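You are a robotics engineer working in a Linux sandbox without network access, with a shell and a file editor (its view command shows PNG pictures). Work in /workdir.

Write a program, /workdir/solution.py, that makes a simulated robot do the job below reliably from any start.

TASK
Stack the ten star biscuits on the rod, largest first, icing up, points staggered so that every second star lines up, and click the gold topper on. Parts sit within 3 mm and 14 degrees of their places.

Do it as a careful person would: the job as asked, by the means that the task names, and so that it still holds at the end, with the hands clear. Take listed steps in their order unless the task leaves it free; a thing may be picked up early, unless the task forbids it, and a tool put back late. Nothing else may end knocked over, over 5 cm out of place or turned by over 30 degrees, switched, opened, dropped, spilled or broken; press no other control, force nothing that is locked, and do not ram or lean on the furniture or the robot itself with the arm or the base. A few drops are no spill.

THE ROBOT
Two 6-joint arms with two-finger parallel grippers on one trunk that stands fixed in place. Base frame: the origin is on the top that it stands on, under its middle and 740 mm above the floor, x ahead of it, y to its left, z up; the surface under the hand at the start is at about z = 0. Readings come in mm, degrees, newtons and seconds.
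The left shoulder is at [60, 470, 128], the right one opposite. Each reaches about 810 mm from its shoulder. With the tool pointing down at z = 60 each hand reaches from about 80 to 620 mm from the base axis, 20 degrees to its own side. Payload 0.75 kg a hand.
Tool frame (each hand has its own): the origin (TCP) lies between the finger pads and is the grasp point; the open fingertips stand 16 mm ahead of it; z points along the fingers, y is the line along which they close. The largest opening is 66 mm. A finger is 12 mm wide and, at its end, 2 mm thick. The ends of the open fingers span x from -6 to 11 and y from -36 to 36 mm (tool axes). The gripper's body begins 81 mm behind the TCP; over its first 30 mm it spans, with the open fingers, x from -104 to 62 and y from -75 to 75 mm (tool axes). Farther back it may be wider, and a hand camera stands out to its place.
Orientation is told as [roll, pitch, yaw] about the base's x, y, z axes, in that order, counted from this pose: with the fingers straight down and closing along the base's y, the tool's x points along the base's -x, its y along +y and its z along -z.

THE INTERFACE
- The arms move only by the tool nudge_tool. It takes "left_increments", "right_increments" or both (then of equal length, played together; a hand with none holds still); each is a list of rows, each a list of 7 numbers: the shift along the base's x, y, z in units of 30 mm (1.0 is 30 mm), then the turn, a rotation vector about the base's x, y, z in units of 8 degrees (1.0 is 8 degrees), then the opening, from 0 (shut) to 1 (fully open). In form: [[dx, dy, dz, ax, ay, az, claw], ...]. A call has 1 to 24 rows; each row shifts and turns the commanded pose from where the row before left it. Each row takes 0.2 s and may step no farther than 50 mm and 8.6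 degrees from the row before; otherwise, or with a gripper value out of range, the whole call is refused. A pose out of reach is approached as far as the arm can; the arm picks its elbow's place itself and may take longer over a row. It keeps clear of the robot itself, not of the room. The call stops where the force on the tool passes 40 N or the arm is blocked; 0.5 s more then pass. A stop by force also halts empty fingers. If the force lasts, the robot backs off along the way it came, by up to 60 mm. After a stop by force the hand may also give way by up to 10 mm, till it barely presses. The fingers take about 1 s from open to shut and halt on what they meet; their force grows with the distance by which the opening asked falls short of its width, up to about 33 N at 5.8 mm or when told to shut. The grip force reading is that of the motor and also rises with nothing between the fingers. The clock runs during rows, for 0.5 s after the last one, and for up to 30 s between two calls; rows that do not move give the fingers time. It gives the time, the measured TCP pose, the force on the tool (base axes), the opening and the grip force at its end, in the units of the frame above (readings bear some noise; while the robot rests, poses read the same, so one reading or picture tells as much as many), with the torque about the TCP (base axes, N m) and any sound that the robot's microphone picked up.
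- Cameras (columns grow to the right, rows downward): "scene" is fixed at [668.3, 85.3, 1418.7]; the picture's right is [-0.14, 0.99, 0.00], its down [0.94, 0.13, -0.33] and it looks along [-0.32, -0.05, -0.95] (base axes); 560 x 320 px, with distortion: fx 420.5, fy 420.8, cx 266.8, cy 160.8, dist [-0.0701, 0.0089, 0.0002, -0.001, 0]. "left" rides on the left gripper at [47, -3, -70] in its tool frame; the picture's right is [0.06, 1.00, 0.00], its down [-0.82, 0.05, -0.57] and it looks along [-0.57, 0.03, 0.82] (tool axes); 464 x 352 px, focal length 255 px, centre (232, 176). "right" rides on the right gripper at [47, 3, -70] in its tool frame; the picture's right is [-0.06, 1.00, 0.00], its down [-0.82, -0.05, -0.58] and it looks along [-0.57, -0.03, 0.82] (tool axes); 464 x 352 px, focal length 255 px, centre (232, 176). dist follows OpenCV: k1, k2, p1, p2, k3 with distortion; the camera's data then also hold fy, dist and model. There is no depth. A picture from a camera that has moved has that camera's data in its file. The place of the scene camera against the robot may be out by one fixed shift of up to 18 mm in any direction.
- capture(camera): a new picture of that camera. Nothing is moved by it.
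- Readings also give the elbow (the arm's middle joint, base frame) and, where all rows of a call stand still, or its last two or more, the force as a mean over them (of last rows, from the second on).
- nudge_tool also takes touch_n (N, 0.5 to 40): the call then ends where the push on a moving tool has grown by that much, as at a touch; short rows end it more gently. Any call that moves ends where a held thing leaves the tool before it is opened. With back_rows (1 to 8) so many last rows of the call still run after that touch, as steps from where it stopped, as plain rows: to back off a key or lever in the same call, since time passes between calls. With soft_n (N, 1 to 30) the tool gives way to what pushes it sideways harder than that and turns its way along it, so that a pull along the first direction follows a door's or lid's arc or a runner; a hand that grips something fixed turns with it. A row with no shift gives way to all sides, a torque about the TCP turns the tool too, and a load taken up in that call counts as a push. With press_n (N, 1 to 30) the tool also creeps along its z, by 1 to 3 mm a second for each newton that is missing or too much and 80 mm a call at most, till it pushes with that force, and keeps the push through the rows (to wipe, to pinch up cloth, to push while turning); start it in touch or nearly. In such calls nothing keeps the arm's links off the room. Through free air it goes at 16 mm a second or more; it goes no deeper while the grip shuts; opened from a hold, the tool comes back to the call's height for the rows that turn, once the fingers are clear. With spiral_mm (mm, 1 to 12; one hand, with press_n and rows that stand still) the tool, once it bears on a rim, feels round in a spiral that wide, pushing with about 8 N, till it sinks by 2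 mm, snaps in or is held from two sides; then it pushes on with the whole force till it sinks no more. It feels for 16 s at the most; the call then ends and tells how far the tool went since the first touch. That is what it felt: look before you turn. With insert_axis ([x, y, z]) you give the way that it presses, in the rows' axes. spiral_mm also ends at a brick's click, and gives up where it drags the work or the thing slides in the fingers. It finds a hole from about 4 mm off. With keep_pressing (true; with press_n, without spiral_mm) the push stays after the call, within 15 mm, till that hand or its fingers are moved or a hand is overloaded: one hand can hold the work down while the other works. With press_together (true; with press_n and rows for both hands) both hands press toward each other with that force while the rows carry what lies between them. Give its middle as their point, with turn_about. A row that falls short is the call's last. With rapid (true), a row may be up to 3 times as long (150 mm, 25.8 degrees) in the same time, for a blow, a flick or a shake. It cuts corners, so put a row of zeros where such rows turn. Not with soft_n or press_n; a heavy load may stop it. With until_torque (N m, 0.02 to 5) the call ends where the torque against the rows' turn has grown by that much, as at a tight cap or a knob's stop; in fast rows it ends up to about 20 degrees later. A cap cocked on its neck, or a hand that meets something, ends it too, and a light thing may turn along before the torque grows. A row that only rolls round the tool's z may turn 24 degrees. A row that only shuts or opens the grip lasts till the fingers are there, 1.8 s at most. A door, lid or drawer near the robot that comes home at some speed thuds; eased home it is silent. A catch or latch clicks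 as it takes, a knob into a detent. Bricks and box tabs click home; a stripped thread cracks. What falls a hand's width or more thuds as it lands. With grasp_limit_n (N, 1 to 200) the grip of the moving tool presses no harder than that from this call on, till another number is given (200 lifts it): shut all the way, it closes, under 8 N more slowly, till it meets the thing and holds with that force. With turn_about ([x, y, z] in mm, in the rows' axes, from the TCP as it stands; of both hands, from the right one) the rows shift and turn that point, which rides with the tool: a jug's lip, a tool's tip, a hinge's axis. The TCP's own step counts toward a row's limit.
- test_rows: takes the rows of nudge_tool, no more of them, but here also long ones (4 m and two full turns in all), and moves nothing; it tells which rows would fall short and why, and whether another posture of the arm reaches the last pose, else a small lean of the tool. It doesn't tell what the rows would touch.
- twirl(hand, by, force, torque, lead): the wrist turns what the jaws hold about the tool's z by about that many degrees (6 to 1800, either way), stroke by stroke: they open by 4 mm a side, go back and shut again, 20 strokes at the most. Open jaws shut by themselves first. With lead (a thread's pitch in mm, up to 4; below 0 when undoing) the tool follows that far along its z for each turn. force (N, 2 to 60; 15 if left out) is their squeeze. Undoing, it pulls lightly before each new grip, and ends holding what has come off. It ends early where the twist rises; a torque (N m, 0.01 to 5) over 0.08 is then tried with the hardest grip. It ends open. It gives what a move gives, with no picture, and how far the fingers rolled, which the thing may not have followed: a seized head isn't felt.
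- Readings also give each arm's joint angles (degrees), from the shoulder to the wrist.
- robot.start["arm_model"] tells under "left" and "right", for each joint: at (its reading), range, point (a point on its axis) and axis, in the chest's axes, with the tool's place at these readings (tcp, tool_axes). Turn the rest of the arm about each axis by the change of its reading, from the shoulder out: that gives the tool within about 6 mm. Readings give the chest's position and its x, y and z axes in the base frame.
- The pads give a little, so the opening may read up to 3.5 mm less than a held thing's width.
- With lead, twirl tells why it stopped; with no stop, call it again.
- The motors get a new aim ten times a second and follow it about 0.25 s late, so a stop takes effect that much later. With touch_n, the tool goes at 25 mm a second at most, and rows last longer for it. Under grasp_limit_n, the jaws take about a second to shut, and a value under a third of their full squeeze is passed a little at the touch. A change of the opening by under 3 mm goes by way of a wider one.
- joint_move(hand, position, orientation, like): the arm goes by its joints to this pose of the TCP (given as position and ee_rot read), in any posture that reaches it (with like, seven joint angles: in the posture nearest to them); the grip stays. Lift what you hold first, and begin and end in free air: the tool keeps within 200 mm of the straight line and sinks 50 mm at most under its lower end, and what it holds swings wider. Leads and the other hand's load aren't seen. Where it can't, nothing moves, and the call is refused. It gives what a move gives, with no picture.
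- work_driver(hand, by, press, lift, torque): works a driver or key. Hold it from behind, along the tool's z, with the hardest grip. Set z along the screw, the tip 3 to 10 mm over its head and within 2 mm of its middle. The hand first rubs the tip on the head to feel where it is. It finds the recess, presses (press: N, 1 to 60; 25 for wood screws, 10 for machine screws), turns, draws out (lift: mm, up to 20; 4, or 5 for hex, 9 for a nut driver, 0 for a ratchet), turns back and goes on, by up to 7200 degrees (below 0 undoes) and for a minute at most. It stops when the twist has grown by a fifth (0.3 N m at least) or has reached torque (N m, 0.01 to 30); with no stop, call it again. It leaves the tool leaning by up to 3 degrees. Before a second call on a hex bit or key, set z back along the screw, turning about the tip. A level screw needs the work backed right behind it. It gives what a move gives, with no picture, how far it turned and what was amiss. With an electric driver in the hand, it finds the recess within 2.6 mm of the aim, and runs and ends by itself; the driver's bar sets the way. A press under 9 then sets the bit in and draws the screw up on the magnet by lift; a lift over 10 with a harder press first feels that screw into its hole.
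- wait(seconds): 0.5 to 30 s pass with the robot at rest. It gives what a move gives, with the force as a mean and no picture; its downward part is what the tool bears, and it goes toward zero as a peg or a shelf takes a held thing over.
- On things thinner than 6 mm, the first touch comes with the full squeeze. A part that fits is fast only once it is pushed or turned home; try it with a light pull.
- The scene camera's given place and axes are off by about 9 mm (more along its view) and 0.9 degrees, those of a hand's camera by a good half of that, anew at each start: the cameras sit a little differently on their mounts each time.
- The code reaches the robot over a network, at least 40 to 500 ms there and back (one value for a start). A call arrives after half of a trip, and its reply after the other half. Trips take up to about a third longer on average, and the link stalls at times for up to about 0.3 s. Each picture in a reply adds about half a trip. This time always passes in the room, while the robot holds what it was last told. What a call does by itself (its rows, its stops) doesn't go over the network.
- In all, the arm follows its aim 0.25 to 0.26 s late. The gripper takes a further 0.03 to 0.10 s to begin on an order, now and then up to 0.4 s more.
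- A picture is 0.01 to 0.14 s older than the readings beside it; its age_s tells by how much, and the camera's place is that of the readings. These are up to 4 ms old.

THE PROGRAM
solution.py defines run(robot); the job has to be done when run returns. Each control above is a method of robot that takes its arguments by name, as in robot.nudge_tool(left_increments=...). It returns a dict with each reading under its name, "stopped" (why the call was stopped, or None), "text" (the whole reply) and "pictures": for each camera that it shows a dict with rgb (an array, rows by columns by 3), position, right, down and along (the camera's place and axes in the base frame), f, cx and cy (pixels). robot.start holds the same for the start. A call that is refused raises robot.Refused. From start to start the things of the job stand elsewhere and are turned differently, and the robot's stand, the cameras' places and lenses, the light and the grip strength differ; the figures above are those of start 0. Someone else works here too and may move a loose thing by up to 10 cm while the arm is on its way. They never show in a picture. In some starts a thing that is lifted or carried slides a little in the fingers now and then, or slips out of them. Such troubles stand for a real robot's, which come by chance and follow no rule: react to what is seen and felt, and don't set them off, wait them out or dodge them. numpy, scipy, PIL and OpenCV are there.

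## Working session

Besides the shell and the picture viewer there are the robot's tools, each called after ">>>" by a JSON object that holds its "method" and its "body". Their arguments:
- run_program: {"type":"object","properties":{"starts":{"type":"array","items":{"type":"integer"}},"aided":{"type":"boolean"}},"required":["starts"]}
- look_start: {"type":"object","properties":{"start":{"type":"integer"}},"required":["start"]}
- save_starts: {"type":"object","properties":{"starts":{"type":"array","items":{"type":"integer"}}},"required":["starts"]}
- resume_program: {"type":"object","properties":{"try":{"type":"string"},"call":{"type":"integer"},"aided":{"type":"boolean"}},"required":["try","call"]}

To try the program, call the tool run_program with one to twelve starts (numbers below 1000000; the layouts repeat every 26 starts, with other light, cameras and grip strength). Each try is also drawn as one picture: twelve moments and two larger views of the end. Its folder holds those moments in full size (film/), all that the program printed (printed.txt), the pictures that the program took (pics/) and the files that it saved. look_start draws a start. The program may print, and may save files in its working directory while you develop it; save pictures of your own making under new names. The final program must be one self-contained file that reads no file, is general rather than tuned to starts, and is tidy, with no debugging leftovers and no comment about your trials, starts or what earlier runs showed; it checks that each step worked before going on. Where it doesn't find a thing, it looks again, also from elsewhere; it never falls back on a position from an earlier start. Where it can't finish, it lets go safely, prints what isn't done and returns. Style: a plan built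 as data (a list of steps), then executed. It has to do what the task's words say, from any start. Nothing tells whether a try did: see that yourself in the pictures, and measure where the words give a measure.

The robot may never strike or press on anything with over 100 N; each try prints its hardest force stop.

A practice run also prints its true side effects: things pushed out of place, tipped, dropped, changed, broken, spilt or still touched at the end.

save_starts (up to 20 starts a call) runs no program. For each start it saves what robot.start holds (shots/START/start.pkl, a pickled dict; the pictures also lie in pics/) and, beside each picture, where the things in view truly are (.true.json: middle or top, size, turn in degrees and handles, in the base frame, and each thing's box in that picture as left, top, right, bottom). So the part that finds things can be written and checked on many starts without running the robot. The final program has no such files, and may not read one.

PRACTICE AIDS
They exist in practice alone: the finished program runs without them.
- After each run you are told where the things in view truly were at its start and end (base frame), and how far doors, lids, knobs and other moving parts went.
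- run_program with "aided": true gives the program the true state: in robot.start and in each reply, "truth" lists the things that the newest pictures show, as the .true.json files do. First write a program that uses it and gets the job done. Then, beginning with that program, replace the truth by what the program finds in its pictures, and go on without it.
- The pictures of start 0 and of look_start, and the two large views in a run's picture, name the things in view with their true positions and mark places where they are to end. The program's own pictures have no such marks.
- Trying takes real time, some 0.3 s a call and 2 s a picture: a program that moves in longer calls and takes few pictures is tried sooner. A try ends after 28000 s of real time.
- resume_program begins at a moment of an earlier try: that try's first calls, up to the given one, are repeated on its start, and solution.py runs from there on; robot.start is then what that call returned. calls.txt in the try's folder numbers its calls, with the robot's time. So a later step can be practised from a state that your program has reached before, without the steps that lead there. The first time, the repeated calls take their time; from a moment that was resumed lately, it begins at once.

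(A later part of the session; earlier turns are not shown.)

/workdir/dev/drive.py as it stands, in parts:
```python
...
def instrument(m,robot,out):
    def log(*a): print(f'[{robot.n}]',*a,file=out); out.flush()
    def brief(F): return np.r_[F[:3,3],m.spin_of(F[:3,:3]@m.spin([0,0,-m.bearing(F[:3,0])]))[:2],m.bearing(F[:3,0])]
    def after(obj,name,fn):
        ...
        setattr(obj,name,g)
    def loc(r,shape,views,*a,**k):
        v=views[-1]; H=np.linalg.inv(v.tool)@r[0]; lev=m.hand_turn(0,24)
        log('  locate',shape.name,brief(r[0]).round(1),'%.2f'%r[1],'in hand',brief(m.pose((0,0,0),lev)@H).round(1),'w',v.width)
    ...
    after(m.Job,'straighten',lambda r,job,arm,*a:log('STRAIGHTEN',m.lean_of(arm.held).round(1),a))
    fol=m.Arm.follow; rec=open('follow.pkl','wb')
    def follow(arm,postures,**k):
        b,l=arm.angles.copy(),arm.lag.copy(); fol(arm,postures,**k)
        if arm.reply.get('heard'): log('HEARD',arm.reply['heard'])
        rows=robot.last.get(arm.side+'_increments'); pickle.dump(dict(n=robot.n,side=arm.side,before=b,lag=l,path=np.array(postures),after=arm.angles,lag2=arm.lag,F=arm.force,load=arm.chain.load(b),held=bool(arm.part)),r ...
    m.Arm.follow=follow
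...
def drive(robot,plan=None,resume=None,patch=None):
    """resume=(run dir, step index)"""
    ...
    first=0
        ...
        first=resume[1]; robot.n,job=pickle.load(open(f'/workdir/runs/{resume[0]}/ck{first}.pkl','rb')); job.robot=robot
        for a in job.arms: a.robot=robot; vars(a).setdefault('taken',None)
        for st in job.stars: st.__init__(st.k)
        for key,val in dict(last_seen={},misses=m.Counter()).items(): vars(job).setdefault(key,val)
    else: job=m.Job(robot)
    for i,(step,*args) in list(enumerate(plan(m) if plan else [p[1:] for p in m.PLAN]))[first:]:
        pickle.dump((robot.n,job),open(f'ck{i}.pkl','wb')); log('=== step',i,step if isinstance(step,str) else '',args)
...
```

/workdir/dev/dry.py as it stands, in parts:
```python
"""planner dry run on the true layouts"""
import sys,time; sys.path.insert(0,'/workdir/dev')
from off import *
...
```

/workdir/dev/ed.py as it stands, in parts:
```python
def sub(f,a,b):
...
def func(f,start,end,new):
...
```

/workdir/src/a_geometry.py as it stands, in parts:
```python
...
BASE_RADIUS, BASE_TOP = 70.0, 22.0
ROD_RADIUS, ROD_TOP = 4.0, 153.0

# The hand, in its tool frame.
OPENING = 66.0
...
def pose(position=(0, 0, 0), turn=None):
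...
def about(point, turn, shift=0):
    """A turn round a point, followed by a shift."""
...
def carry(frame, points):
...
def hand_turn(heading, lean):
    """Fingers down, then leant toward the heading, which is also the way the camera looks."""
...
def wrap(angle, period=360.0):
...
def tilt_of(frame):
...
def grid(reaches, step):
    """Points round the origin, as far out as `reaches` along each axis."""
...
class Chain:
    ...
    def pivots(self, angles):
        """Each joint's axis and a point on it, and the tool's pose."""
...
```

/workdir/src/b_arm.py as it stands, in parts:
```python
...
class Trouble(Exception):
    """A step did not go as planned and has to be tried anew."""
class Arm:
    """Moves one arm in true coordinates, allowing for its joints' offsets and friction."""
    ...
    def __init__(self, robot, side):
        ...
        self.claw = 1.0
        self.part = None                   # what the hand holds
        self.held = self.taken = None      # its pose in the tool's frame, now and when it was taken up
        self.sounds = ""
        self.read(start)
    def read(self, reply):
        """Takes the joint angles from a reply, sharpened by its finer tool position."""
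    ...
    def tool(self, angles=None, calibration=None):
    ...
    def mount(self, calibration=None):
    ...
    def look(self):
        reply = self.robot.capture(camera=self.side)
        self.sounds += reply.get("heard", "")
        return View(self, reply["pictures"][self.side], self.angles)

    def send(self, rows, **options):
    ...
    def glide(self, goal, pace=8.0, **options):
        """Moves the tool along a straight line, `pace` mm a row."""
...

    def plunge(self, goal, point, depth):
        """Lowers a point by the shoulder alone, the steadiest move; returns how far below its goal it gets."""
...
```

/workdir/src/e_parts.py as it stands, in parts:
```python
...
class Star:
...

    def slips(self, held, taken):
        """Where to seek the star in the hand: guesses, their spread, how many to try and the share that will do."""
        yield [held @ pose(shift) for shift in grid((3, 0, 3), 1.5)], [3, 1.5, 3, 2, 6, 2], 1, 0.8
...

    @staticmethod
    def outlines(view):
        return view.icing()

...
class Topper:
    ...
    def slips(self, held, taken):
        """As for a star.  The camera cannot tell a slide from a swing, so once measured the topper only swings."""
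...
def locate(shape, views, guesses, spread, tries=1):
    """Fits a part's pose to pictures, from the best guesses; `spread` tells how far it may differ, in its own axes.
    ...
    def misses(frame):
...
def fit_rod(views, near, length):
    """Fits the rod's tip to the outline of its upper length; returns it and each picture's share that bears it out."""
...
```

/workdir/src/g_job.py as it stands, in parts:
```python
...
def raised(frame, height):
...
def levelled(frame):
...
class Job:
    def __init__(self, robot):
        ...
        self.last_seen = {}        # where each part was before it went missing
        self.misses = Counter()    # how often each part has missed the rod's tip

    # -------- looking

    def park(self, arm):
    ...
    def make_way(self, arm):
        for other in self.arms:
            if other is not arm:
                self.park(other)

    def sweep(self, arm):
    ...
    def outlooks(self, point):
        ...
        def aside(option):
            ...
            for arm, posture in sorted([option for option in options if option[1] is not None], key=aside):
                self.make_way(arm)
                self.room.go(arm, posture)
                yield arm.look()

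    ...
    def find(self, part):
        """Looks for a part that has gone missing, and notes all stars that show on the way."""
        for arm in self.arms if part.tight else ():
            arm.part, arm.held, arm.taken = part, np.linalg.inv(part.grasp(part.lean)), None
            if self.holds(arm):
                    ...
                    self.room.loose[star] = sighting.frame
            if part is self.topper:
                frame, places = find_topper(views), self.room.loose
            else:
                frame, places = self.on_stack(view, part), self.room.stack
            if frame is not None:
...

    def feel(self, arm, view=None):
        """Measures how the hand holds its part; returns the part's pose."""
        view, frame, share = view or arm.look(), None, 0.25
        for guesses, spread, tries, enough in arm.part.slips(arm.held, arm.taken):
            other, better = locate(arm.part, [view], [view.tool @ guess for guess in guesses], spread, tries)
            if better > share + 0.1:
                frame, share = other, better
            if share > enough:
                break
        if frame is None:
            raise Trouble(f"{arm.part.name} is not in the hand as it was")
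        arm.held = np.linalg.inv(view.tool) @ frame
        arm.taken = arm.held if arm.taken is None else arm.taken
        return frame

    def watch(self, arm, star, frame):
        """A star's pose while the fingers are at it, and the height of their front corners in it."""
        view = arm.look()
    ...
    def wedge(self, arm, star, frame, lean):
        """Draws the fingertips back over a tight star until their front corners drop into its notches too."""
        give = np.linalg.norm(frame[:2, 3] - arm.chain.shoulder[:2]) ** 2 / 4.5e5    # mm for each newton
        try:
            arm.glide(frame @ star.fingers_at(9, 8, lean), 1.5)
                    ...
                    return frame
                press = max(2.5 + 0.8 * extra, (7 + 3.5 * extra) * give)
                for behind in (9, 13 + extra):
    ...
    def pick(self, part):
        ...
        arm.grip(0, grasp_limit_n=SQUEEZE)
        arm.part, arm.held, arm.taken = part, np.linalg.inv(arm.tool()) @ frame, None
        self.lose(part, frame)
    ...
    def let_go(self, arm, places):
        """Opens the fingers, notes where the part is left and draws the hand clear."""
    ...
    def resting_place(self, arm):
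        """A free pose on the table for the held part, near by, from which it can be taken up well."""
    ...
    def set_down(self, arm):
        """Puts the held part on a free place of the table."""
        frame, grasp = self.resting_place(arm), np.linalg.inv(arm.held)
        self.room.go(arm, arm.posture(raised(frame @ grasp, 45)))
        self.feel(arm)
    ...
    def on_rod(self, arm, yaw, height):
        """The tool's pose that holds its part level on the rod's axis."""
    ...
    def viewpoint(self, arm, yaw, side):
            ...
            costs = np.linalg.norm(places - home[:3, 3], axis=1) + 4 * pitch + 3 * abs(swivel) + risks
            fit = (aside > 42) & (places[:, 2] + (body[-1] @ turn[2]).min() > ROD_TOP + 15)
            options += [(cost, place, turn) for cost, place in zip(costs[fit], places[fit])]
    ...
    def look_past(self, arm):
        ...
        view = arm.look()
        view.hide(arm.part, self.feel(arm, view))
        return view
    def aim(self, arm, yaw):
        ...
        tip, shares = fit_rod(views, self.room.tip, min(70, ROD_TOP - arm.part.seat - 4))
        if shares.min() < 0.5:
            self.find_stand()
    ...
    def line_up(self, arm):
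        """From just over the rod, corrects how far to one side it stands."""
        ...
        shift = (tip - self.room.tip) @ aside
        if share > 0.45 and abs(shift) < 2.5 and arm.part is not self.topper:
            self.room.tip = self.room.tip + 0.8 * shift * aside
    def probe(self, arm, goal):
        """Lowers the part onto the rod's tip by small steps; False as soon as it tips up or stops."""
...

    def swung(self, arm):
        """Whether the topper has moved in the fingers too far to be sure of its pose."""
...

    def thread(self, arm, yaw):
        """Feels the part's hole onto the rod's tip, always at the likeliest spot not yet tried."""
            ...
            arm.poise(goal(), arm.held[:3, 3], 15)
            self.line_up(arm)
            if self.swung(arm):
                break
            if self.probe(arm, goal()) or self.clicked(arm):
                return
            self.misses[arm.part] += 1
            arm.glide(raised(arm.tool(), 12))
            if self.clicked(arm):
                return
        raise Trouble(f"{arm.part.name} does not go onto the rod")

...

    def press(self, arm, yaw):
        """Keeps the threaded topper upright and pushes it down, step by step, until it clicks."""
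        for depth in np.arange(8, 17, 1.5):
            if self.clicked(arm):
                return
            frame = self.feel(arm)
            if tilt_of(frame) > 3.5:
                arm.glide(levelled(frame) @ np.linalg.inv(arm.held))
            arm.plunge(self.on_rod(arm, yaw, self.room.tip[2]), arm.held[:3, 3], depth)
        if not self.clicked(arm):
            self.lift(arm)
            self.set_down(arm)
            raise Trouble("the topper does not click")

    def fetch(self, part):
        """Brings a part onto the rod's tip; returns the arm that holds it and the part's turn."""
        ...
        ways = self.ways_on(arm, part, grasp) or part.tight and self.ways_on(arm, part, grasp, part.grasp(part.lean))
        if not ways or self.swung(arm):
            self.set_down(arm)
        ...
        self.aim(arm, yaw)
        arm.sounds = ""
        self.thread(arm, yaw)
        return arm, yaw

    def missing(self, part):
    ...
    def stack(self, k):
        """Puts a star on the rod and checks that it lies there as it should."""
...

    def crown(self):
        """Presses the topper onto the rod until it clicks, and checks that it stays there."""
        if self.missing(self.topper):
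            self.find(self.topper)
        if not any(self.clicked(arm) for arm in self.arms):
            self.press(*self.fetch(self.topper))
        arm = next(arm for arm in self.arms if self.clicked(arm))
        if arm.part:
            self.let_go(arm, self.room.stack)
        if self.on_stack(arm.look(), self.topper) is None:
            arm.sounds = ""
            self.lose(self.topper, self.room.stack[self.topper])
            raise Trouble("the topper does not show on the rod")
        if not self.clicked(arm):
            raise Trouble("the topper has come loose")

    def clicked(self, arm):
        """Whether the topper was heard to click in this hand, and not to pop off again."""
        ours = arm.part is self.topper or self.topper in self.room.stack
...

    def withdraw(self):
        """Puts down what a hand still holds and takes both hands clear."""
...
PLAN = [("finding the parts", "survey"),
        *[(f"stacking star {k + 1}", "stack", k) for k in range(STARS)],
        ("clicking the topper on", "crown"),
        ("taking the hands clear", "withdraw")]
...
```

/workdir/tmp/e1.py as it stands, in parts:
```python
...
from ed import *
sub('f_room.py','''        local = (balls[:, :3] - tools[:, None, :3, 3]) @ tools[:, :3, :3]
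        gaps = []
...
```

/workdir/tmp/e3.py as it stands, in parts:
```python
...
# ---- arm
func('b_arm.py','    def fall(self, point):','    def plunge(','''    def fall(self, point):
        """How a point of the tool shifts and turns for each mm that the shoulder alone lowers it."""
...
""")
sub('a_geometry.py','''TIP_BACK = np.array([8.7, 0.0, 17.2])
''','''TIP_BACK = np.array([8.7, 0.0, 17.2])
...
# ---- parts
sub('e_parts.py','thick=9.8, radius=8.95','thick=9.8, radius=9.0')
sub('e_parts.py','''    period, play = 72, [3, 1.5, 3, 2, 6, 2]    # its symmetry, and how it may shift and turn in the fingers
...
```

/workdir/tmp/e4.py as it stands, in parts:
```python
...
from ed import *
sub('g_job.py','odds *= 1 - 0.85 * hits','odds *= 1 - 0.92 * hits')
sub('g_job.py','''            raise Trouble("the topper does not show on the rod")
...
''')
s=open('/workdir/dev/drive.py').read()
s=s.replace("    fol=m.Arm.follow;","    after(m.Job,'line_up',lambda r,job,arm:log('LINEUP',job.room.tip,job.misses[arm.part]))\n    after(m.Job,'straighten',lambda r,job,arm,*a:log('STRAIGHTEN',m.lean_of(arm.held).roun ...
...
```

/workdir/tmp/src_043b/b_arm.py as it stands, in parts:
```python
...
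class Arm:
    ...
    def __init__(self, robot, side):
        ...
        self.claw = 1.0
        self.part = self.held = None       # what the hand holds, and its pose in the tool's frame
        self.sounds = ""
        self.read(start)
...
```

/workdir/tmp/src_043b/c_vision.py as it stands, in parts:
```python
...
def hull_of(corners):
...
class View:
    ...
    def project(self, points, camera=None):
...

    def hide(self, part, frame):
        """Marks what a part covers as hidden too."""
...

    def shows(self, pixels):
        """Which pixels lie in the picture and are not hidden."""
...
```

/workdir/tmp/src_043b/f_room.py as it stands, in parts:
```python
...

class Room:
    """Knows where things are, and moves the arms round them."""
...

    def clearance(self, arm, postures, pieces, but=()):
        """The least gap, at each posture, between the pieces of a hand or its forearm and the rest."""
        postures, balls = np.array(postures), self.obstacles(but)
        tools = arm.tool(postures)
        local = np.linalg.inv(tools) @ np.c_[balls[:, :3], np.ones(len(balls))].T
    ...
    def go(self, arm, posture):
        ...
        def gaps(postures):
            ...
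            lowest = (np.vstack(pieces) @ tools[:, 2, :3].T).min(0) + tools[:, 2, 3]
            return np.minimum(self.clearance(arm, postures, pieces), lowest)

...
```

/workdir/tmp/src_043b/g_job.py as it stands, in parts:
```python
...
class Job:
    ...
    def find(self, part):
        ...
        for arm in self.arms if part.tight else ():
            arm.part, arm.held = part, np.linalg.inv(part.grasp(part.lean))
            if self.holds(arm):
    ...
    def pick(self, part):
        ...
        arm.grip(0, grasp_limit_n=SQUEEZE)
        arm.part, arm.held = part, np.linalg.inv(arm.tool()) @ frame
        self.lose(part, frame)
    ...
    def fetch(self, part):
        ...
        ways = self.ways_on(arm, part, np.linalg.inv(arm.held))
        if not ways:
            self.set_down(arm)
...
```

```bash
cd /workdir; cat > tmp/e5.py <<'E'
import sys; sys.path.insert(0,'/workdir/dev')
from ed import *
sub('b_arm.py',"""        self.part = None                   # what the hand holds
        self.held = self.taken = None      # its pose in the tool's frame, now and when it was taken up
""","""        self.part = self.held = None       # what the hand holds, and its pose in the tool's frame
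""")
sub('b_arm.py','''        reply = self.robot.capture(camera=self.side)
        self.sounds += reply.get("heard", "")
        return View(self, reply["pictures"][self.side], self.angles)
''','''        return View(self, self.robot.capture(camera=self.side)["pictures"][self.side], self.angles)
''')
func('c_vision.py','    def hide(','    def shows(','''    def hide(self, pieces, frame, margin=4):
        """Marks what some convex pieces cover as hidden too."""
        cover = np.zeros(self.hidden.shape, np.uint8)
        for piece in pieces:
            cv2.fillConvexPoly(cover, hull_of(self.project(carry(frame, piece))).astype(np.int32), 1)
        self.hidden = self.hidden | ndimage.binary_dilation(cover, iterations=margin)

''')
sub('e_parts.py','def slips(self, held, taken):\n        """Where','def slips(self, held, _):\n        """Where')
func('e_parts.py','''    def slips(self, held, taken):''','''    @staticmethod
    def outlines(view):
        return view.gold()''','''    def slips(self, held, from_aside):
        """As for a star.  How the topper has swung in the fingers only shows from aside."""
        guesses = [held @ about(self.pivot, [0, pitch, 0], shift) for shift in grid((4.5, 0, 9), 1.5)
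                   for pitch in (range(-18, 19, 6) if from_aside else [0])]
        yield guesses, [3, 0.1, 3, 0.2, 8, 0.2] if from_aside else [3, 3, 3, 0.3, 0.3, 0.3], 2, 0.5

''')
sub('f_room.py','''class Room:''','''def arm_balls(arm):
    """An arm and its hand as balls."""
    hand = np.array([(0, side * (arm.width / 2 + 10), z, 22) for side in (-1, 1) for z in (0, -30, -60)]
                    + [(-5, y, -98, 42) for y in (-50, 0, 50)] + [(-92, 0, -120, 48), (48, 0, -88, 28), (0, 0, -150, 48)])
    joints = arm.chain.pivots(arm.angles)[1]
    links = np.vstack([np.linspace(joints[4], joints[2], 8), np.linspace(joints[2], joints[1], 8)])
    return np.r_[np.c_[carry(arm.tool(), hand[:, :3]), hand[:, 3]], np.c_[links, np.full(len(links), 45.0)]]


class Room:''')
sub('f_room.py','''    def clearance(self, arm, postures, pieces, but=()):
        """The least gap, at each posture, between the pieces of a hand or its forearm and the rest."""
        postures, balls = np.array(postures), self.obstacles(but)
''','''    def other(self, arm):
        return self.arms[1 - self.arms.index(arm)]

    def clearance(self, arm, postures, pieces, but=(), both=False):
        """The least gap, at each posture, from the pieces of a hand or its forearm to things, or to both things and arm."""
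        postures = np.array(postures)
        balls = np.vstack([self.obstacles(but)] + [arm_balls(self.other(arm))] * both)
''')
sub('f_room.py','self.clearance(arm, postures, pieces), lowest','self.clearance(arm, postures, pieces, both=True), lowest')
sub('g_job.py','''        for other in self.arms:
            if other is not arm:
                self.park(other)
''','''        self.witness = None
        self.park(self.room.other(arm))
''')
sub('g_job.py','''        self.misses = Counter()    # how often each part has missed the rod's tip
''','''        self.misses = Counter()    # how often each part has missed the rod's tip
        self.witness = None        # the arm that watches the rod's tip from aside
''')
func('g_job.py','    def feel(','    def watch(','''    def feel(self, arm, view=None):
        """Measures how the hand holds its part; returns the part's pose."""
        view, frame, share = view or (self.witness or arm).look(), None, 0.25
        if view.arm is not arm:
            view.hide([finger[:8] for finger in hand_pieces(arm.width)[:2]], arm.tool(), 1)
        for guesses, spread, tries, enough in arm.part.slips(arm.held, view.arm is not arm):
            other, better = locate(arm.part, [view], [arm.tool() @ guess for guess in guesses], spread, tries)
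            if better > share + 0.1:
                frame, share = other, better
            if share > enough:
                break
        if frame is None:
            raise Trouble(f"{arm.part.name} is not in the hand as it was")
        arm.held = np.linalg.inv(arm.tool()) @ frame
        return frame

''')
sub('g_job.py','arm.part, arm.held, arm.taken = part, np.linalg.inv(part.grasp(part.lean)), None','arm.part, arm.held = part, np.linalg.inv(part.grasp(part.lean))')
sub('g_job.py','arm.part, arm.held, arm.taken = part, np.linalg.inv(arm.tool()) @ frame, None','arm.part, arm.held = part, np.linalg.inv(arm.tool()) @ frame')
sub('g_job.py','view.hide(arm.part, self.feel(arm, view))','view.hide(arm.part.pieces, self.feel(arm, view))')
sub('g_job.py','(body[-1] @ turn[2]).min() > ROD_TOP + 15)','(body[-1] @ turn[2]).min() > ROD_TOP + 21)')
sub('g_job.py','''        frame, grasp = self.resting_place(arm), np.linalg.inv(arm.held)
''','''        self.make_way(arm)
        frame, grasp = self.resting_place(arm), np.linalg.inv(arm.held)
''')
sub('g_job.py',' and abs(shift) < 2.5 and arm.part is not self.topper:',' and abs(shift) < 2.5:')
sub('g_job.py','if shares.min() < 0.5:','if shares.min() < 0.4 or shares.mean() < 0.6:')
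func('g_job.py','    def swung(','    def thread(','''    def post_witness(self, arm, yaw):
        """Has the other hand's camera watch the rod's tip from aside, and ties what it sees to that tip."""
        arm.glide(self.on_rod(arm, yaw, ROD_TOP + 25))
        other, options = self.room.other(arm), []
        other.claw, lens = 1.0, other.mount()
        for heading, lean, distance in product(range(0, 360, 10), (25, 35), range(200, 330, 20)):
            turn, askew = hand_turn(heading, lean), abs(wrap(heading - yaw - 90, 180))
            camera = self.room.tip - distance * turn @ lens[:3, :3] @ [0, -0.27, 0.96]
            if askew < 50:
                options.append((askew + distance / 2 - lean, pose(camera - turn @ lens[:3, 3], turn)))
        for _, goal in sorted(options, key=lambda option: option[0]):
            posture = other.posture(goal)
            if posture is None or self.room.clearance(other, [posture], hand_pieces(OPENING), both=True)[0] < 25:
                continue
            self.room.go(other, posture)
            view = other.look()
            view.hide(arm.part.pieces, arm.tool() @ arm.held)
            tip, (share,) = fit_rod([view], self.room.tip, ROD_TOP - arm.part.seat - 4)
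            if share > 0.5:
                other.calibration[9:12] += self.room.tip - tip
                self.witness = other
                return
            break
        raise Trouble(f"the {other.side} camera gets no view of the rod")

''')
sub('g_job.py','''            self.line_up(arm)
            if self.swung(arm):
                break
            if self.probe(arm, goal()) or self.clicked(arm):
                return
            self.misses[arm.part] += 1
            arm.glide(raised(arm.tool(), 12))
            if self.clicked(arm):
                return
''','''            self.feel(arm) if self.witness else self.line_up(arm)
            if self.probe(arm, goal()):
                return
            self.misses[arm.part] += 1
            arm.glide(raised(arm.tool(), 12))
''')
func('g_job.py','    def press(','    def fetch(','''    def press(self, arm, yaw):
        """Keeps the threaded topper upright and pushes it down, step by step, until it goes no farther."""
        give = arm.give()
        for push in (2, 4, 6, 8, 10, 10):
            frame = self.feel(arm)
            if push > 6 and self.home(arm, frame):
                return
            if tilt_of(frame) > 2.5:
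                arm.glide(levelled(frame) @ np.linalg.inv(arm.held))
            arm.plunge(self.on_rod(arm, yaw, self.room.tip[2]), arm.held[:3, 3], SOCKET + push * give)
        raise Trouble("the topper does not click")

''')
sub('g_job.py','if not ways or self.swung(arm):','if not ways:')
sub('g_job.py','''        arm.sounds = ""
        self.thread(arm, yaw)
''','''        if part is self.topper:
            self.post_witness(arm, yaw)
        self.thread(arm, yaw)
''')
func('g_job.py','    def crown(','    def withdraw(','''    def crown(self):
        """Presses the topper onto the rod until it clicks, and checks that it stays there."""
        if self.missing(self.topper):
            self.find(self.topper)
        arm, yaw = self.fetch(self.topper)
        arm.sounds = ""
        self.press(arm, yaw)
        self.let_go(arm, self.room.stack)
        frame, share = locate(self.topper, [self.witness.look()], [self.room.stack[self.topper]], [3, 0.1, 3, 0.2, 8, 3])
        if share < 0.4 or not self.home(arm, frame):
            raise Trouble("the topper has come loose")

    def home(self, arm, frame):
        """Whether the topper is down on the rod, and was not heard to pop off since it clicked."""
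        popped = arm.sounds.rfind("pop") > max(arm.sounds.rfind("snap"), arm.sounds.rfind("click"))
        return self.room.tip[2] - frame[2, 3] > SOCKET - 1.2 and not popped

''')
sub('g_job.py','''            if self.clicked(arm):
                continue
''','')
sub('g_job.py','''        give = np.linalg.norm(frame[:2, 3] - arm.chain.shoulder[:2]) ** 2 / 4.5e5    # mm for each newton
''','')
sub('g_job.py','(7 + 3.5 * extra) * give)','(7 + 3.5 * extra) * arm.give())')
sub('g_job.py','''        give = arm.give()
''','')
sub('g_job.py','SOCKET + push * give)','SOCKET + push * arm.give())')
sub('b_arm.py','''    def plunge(self''','''    def give(self):
        """By how many mm the shoulder yields for each newton that pushes the tool up."""
        return np.linalg.norm(self.tool()[:2, 3] - self.chain.shoulder[:2]) ** 2 / 4.5e5

    def plunge(self''')
sub('a_geometry.py','''ROD_RADIUS, ROD_TOP = 4.0, 153.0
''','''ROD_RADIUS, ROD_TOP = 4.0, 153.0
SOCKET = 9.8    # how far the topper goes down on the rod
''')
s=open('/workdir/dev/drive.py').read()
s=s.replace("vars(a).setdefault('taken',None)","pass").replace("misses=m.Counter())","misses=m.Counter(),witness=None)")
s=s.replace("    def loc(r,shape,views,*a,**k):\n        v=views[-1]; H=np.linalg.inv(v.tool)@r[0];","    def loc(r,shape,views,*a,**k):\n        v=views[-1]; H=np.linalg.inv(next((x.tool() for x in m.JOB.arms if x.part is shape),v.tool))@r[0];")
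s=s.replace("    for i,(step,*args) in list","    m.JOB=job\n    for i,(step,*args) in list")
s=s.replace("        if arm.reply.get('heard'): log('HEARD',arm.reply['heard'])\n","")
s=s.replace("    fol=m.Arm.follow;","    after(m.Arm,'read',lambda r,arm,reply:reply.get('heard') and log('HEARD',reply['heard']))\n    after(m.Job,'post_witness',lambda r,job,arm,yaw:log('LINEUP',job.room.tip,'witness',job.witness.tool()[:3,3].round(),brief(job.witness.tool())[5].round(),yaw))\n    fol=m.Arm.follow;")
open('/workdir/dev/drive.py','w').write(s)
E
python3 tmp/e5.py; cat > solution.py <<'E'
import sys; sys.path.insert(0,'/workdir/dev'); import drive
def run(robot): drive.drive(robot,lambda m:[p[1:] for p in m.PLAN[:-1]],('045_start17',11),lambda m:setattr(m,'TRIES',2))
E
grep "=== step 11" runs/045*/log.txt; python3 dev/dry.py 3
```

```text
runs/045_start1/log.txt:[499] === step 11 crown []
runs/045_start11/log.txt:[453] === step 11 crown []
runs/045_start14/log.txt:[433] === step 11 crown []
runs/045_start15/log.txt:[469] === step 11 crown []
runs/045_start16/log.txt:[497] === step 11 crown []
runs/045_start17/log.txt:[584] === step 11 crown []
runs/045_start7/log.txt:[443] === step 11 crown []
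runs/045_start9/log.txt:[463] === step 11 crown []
3 r27(cost 4) l30 l24 r30 l24 r18 l18 r18 r18 r18 r8
```

```bash
cd /workdir; cat solution.py; wc -l src/*.py
```

```text
import sys; sys.path.insert(0,'/workdir/dev'); import drive
def run(robot): drive.drive(robot,lambda m:[p[1:] for p in m.PLAN[:-1]],('045_start17',11),lambda m:setattr(m,'TRIES',2))
  211 src/a_geometry.py
  177 src/b_arm.py
  217 src/c_vision.py
   86 src/d_calibration.py
  253 src/e_parts.py
  110 src/f_room.py
  699 src/g_job.py
 1753 total
```

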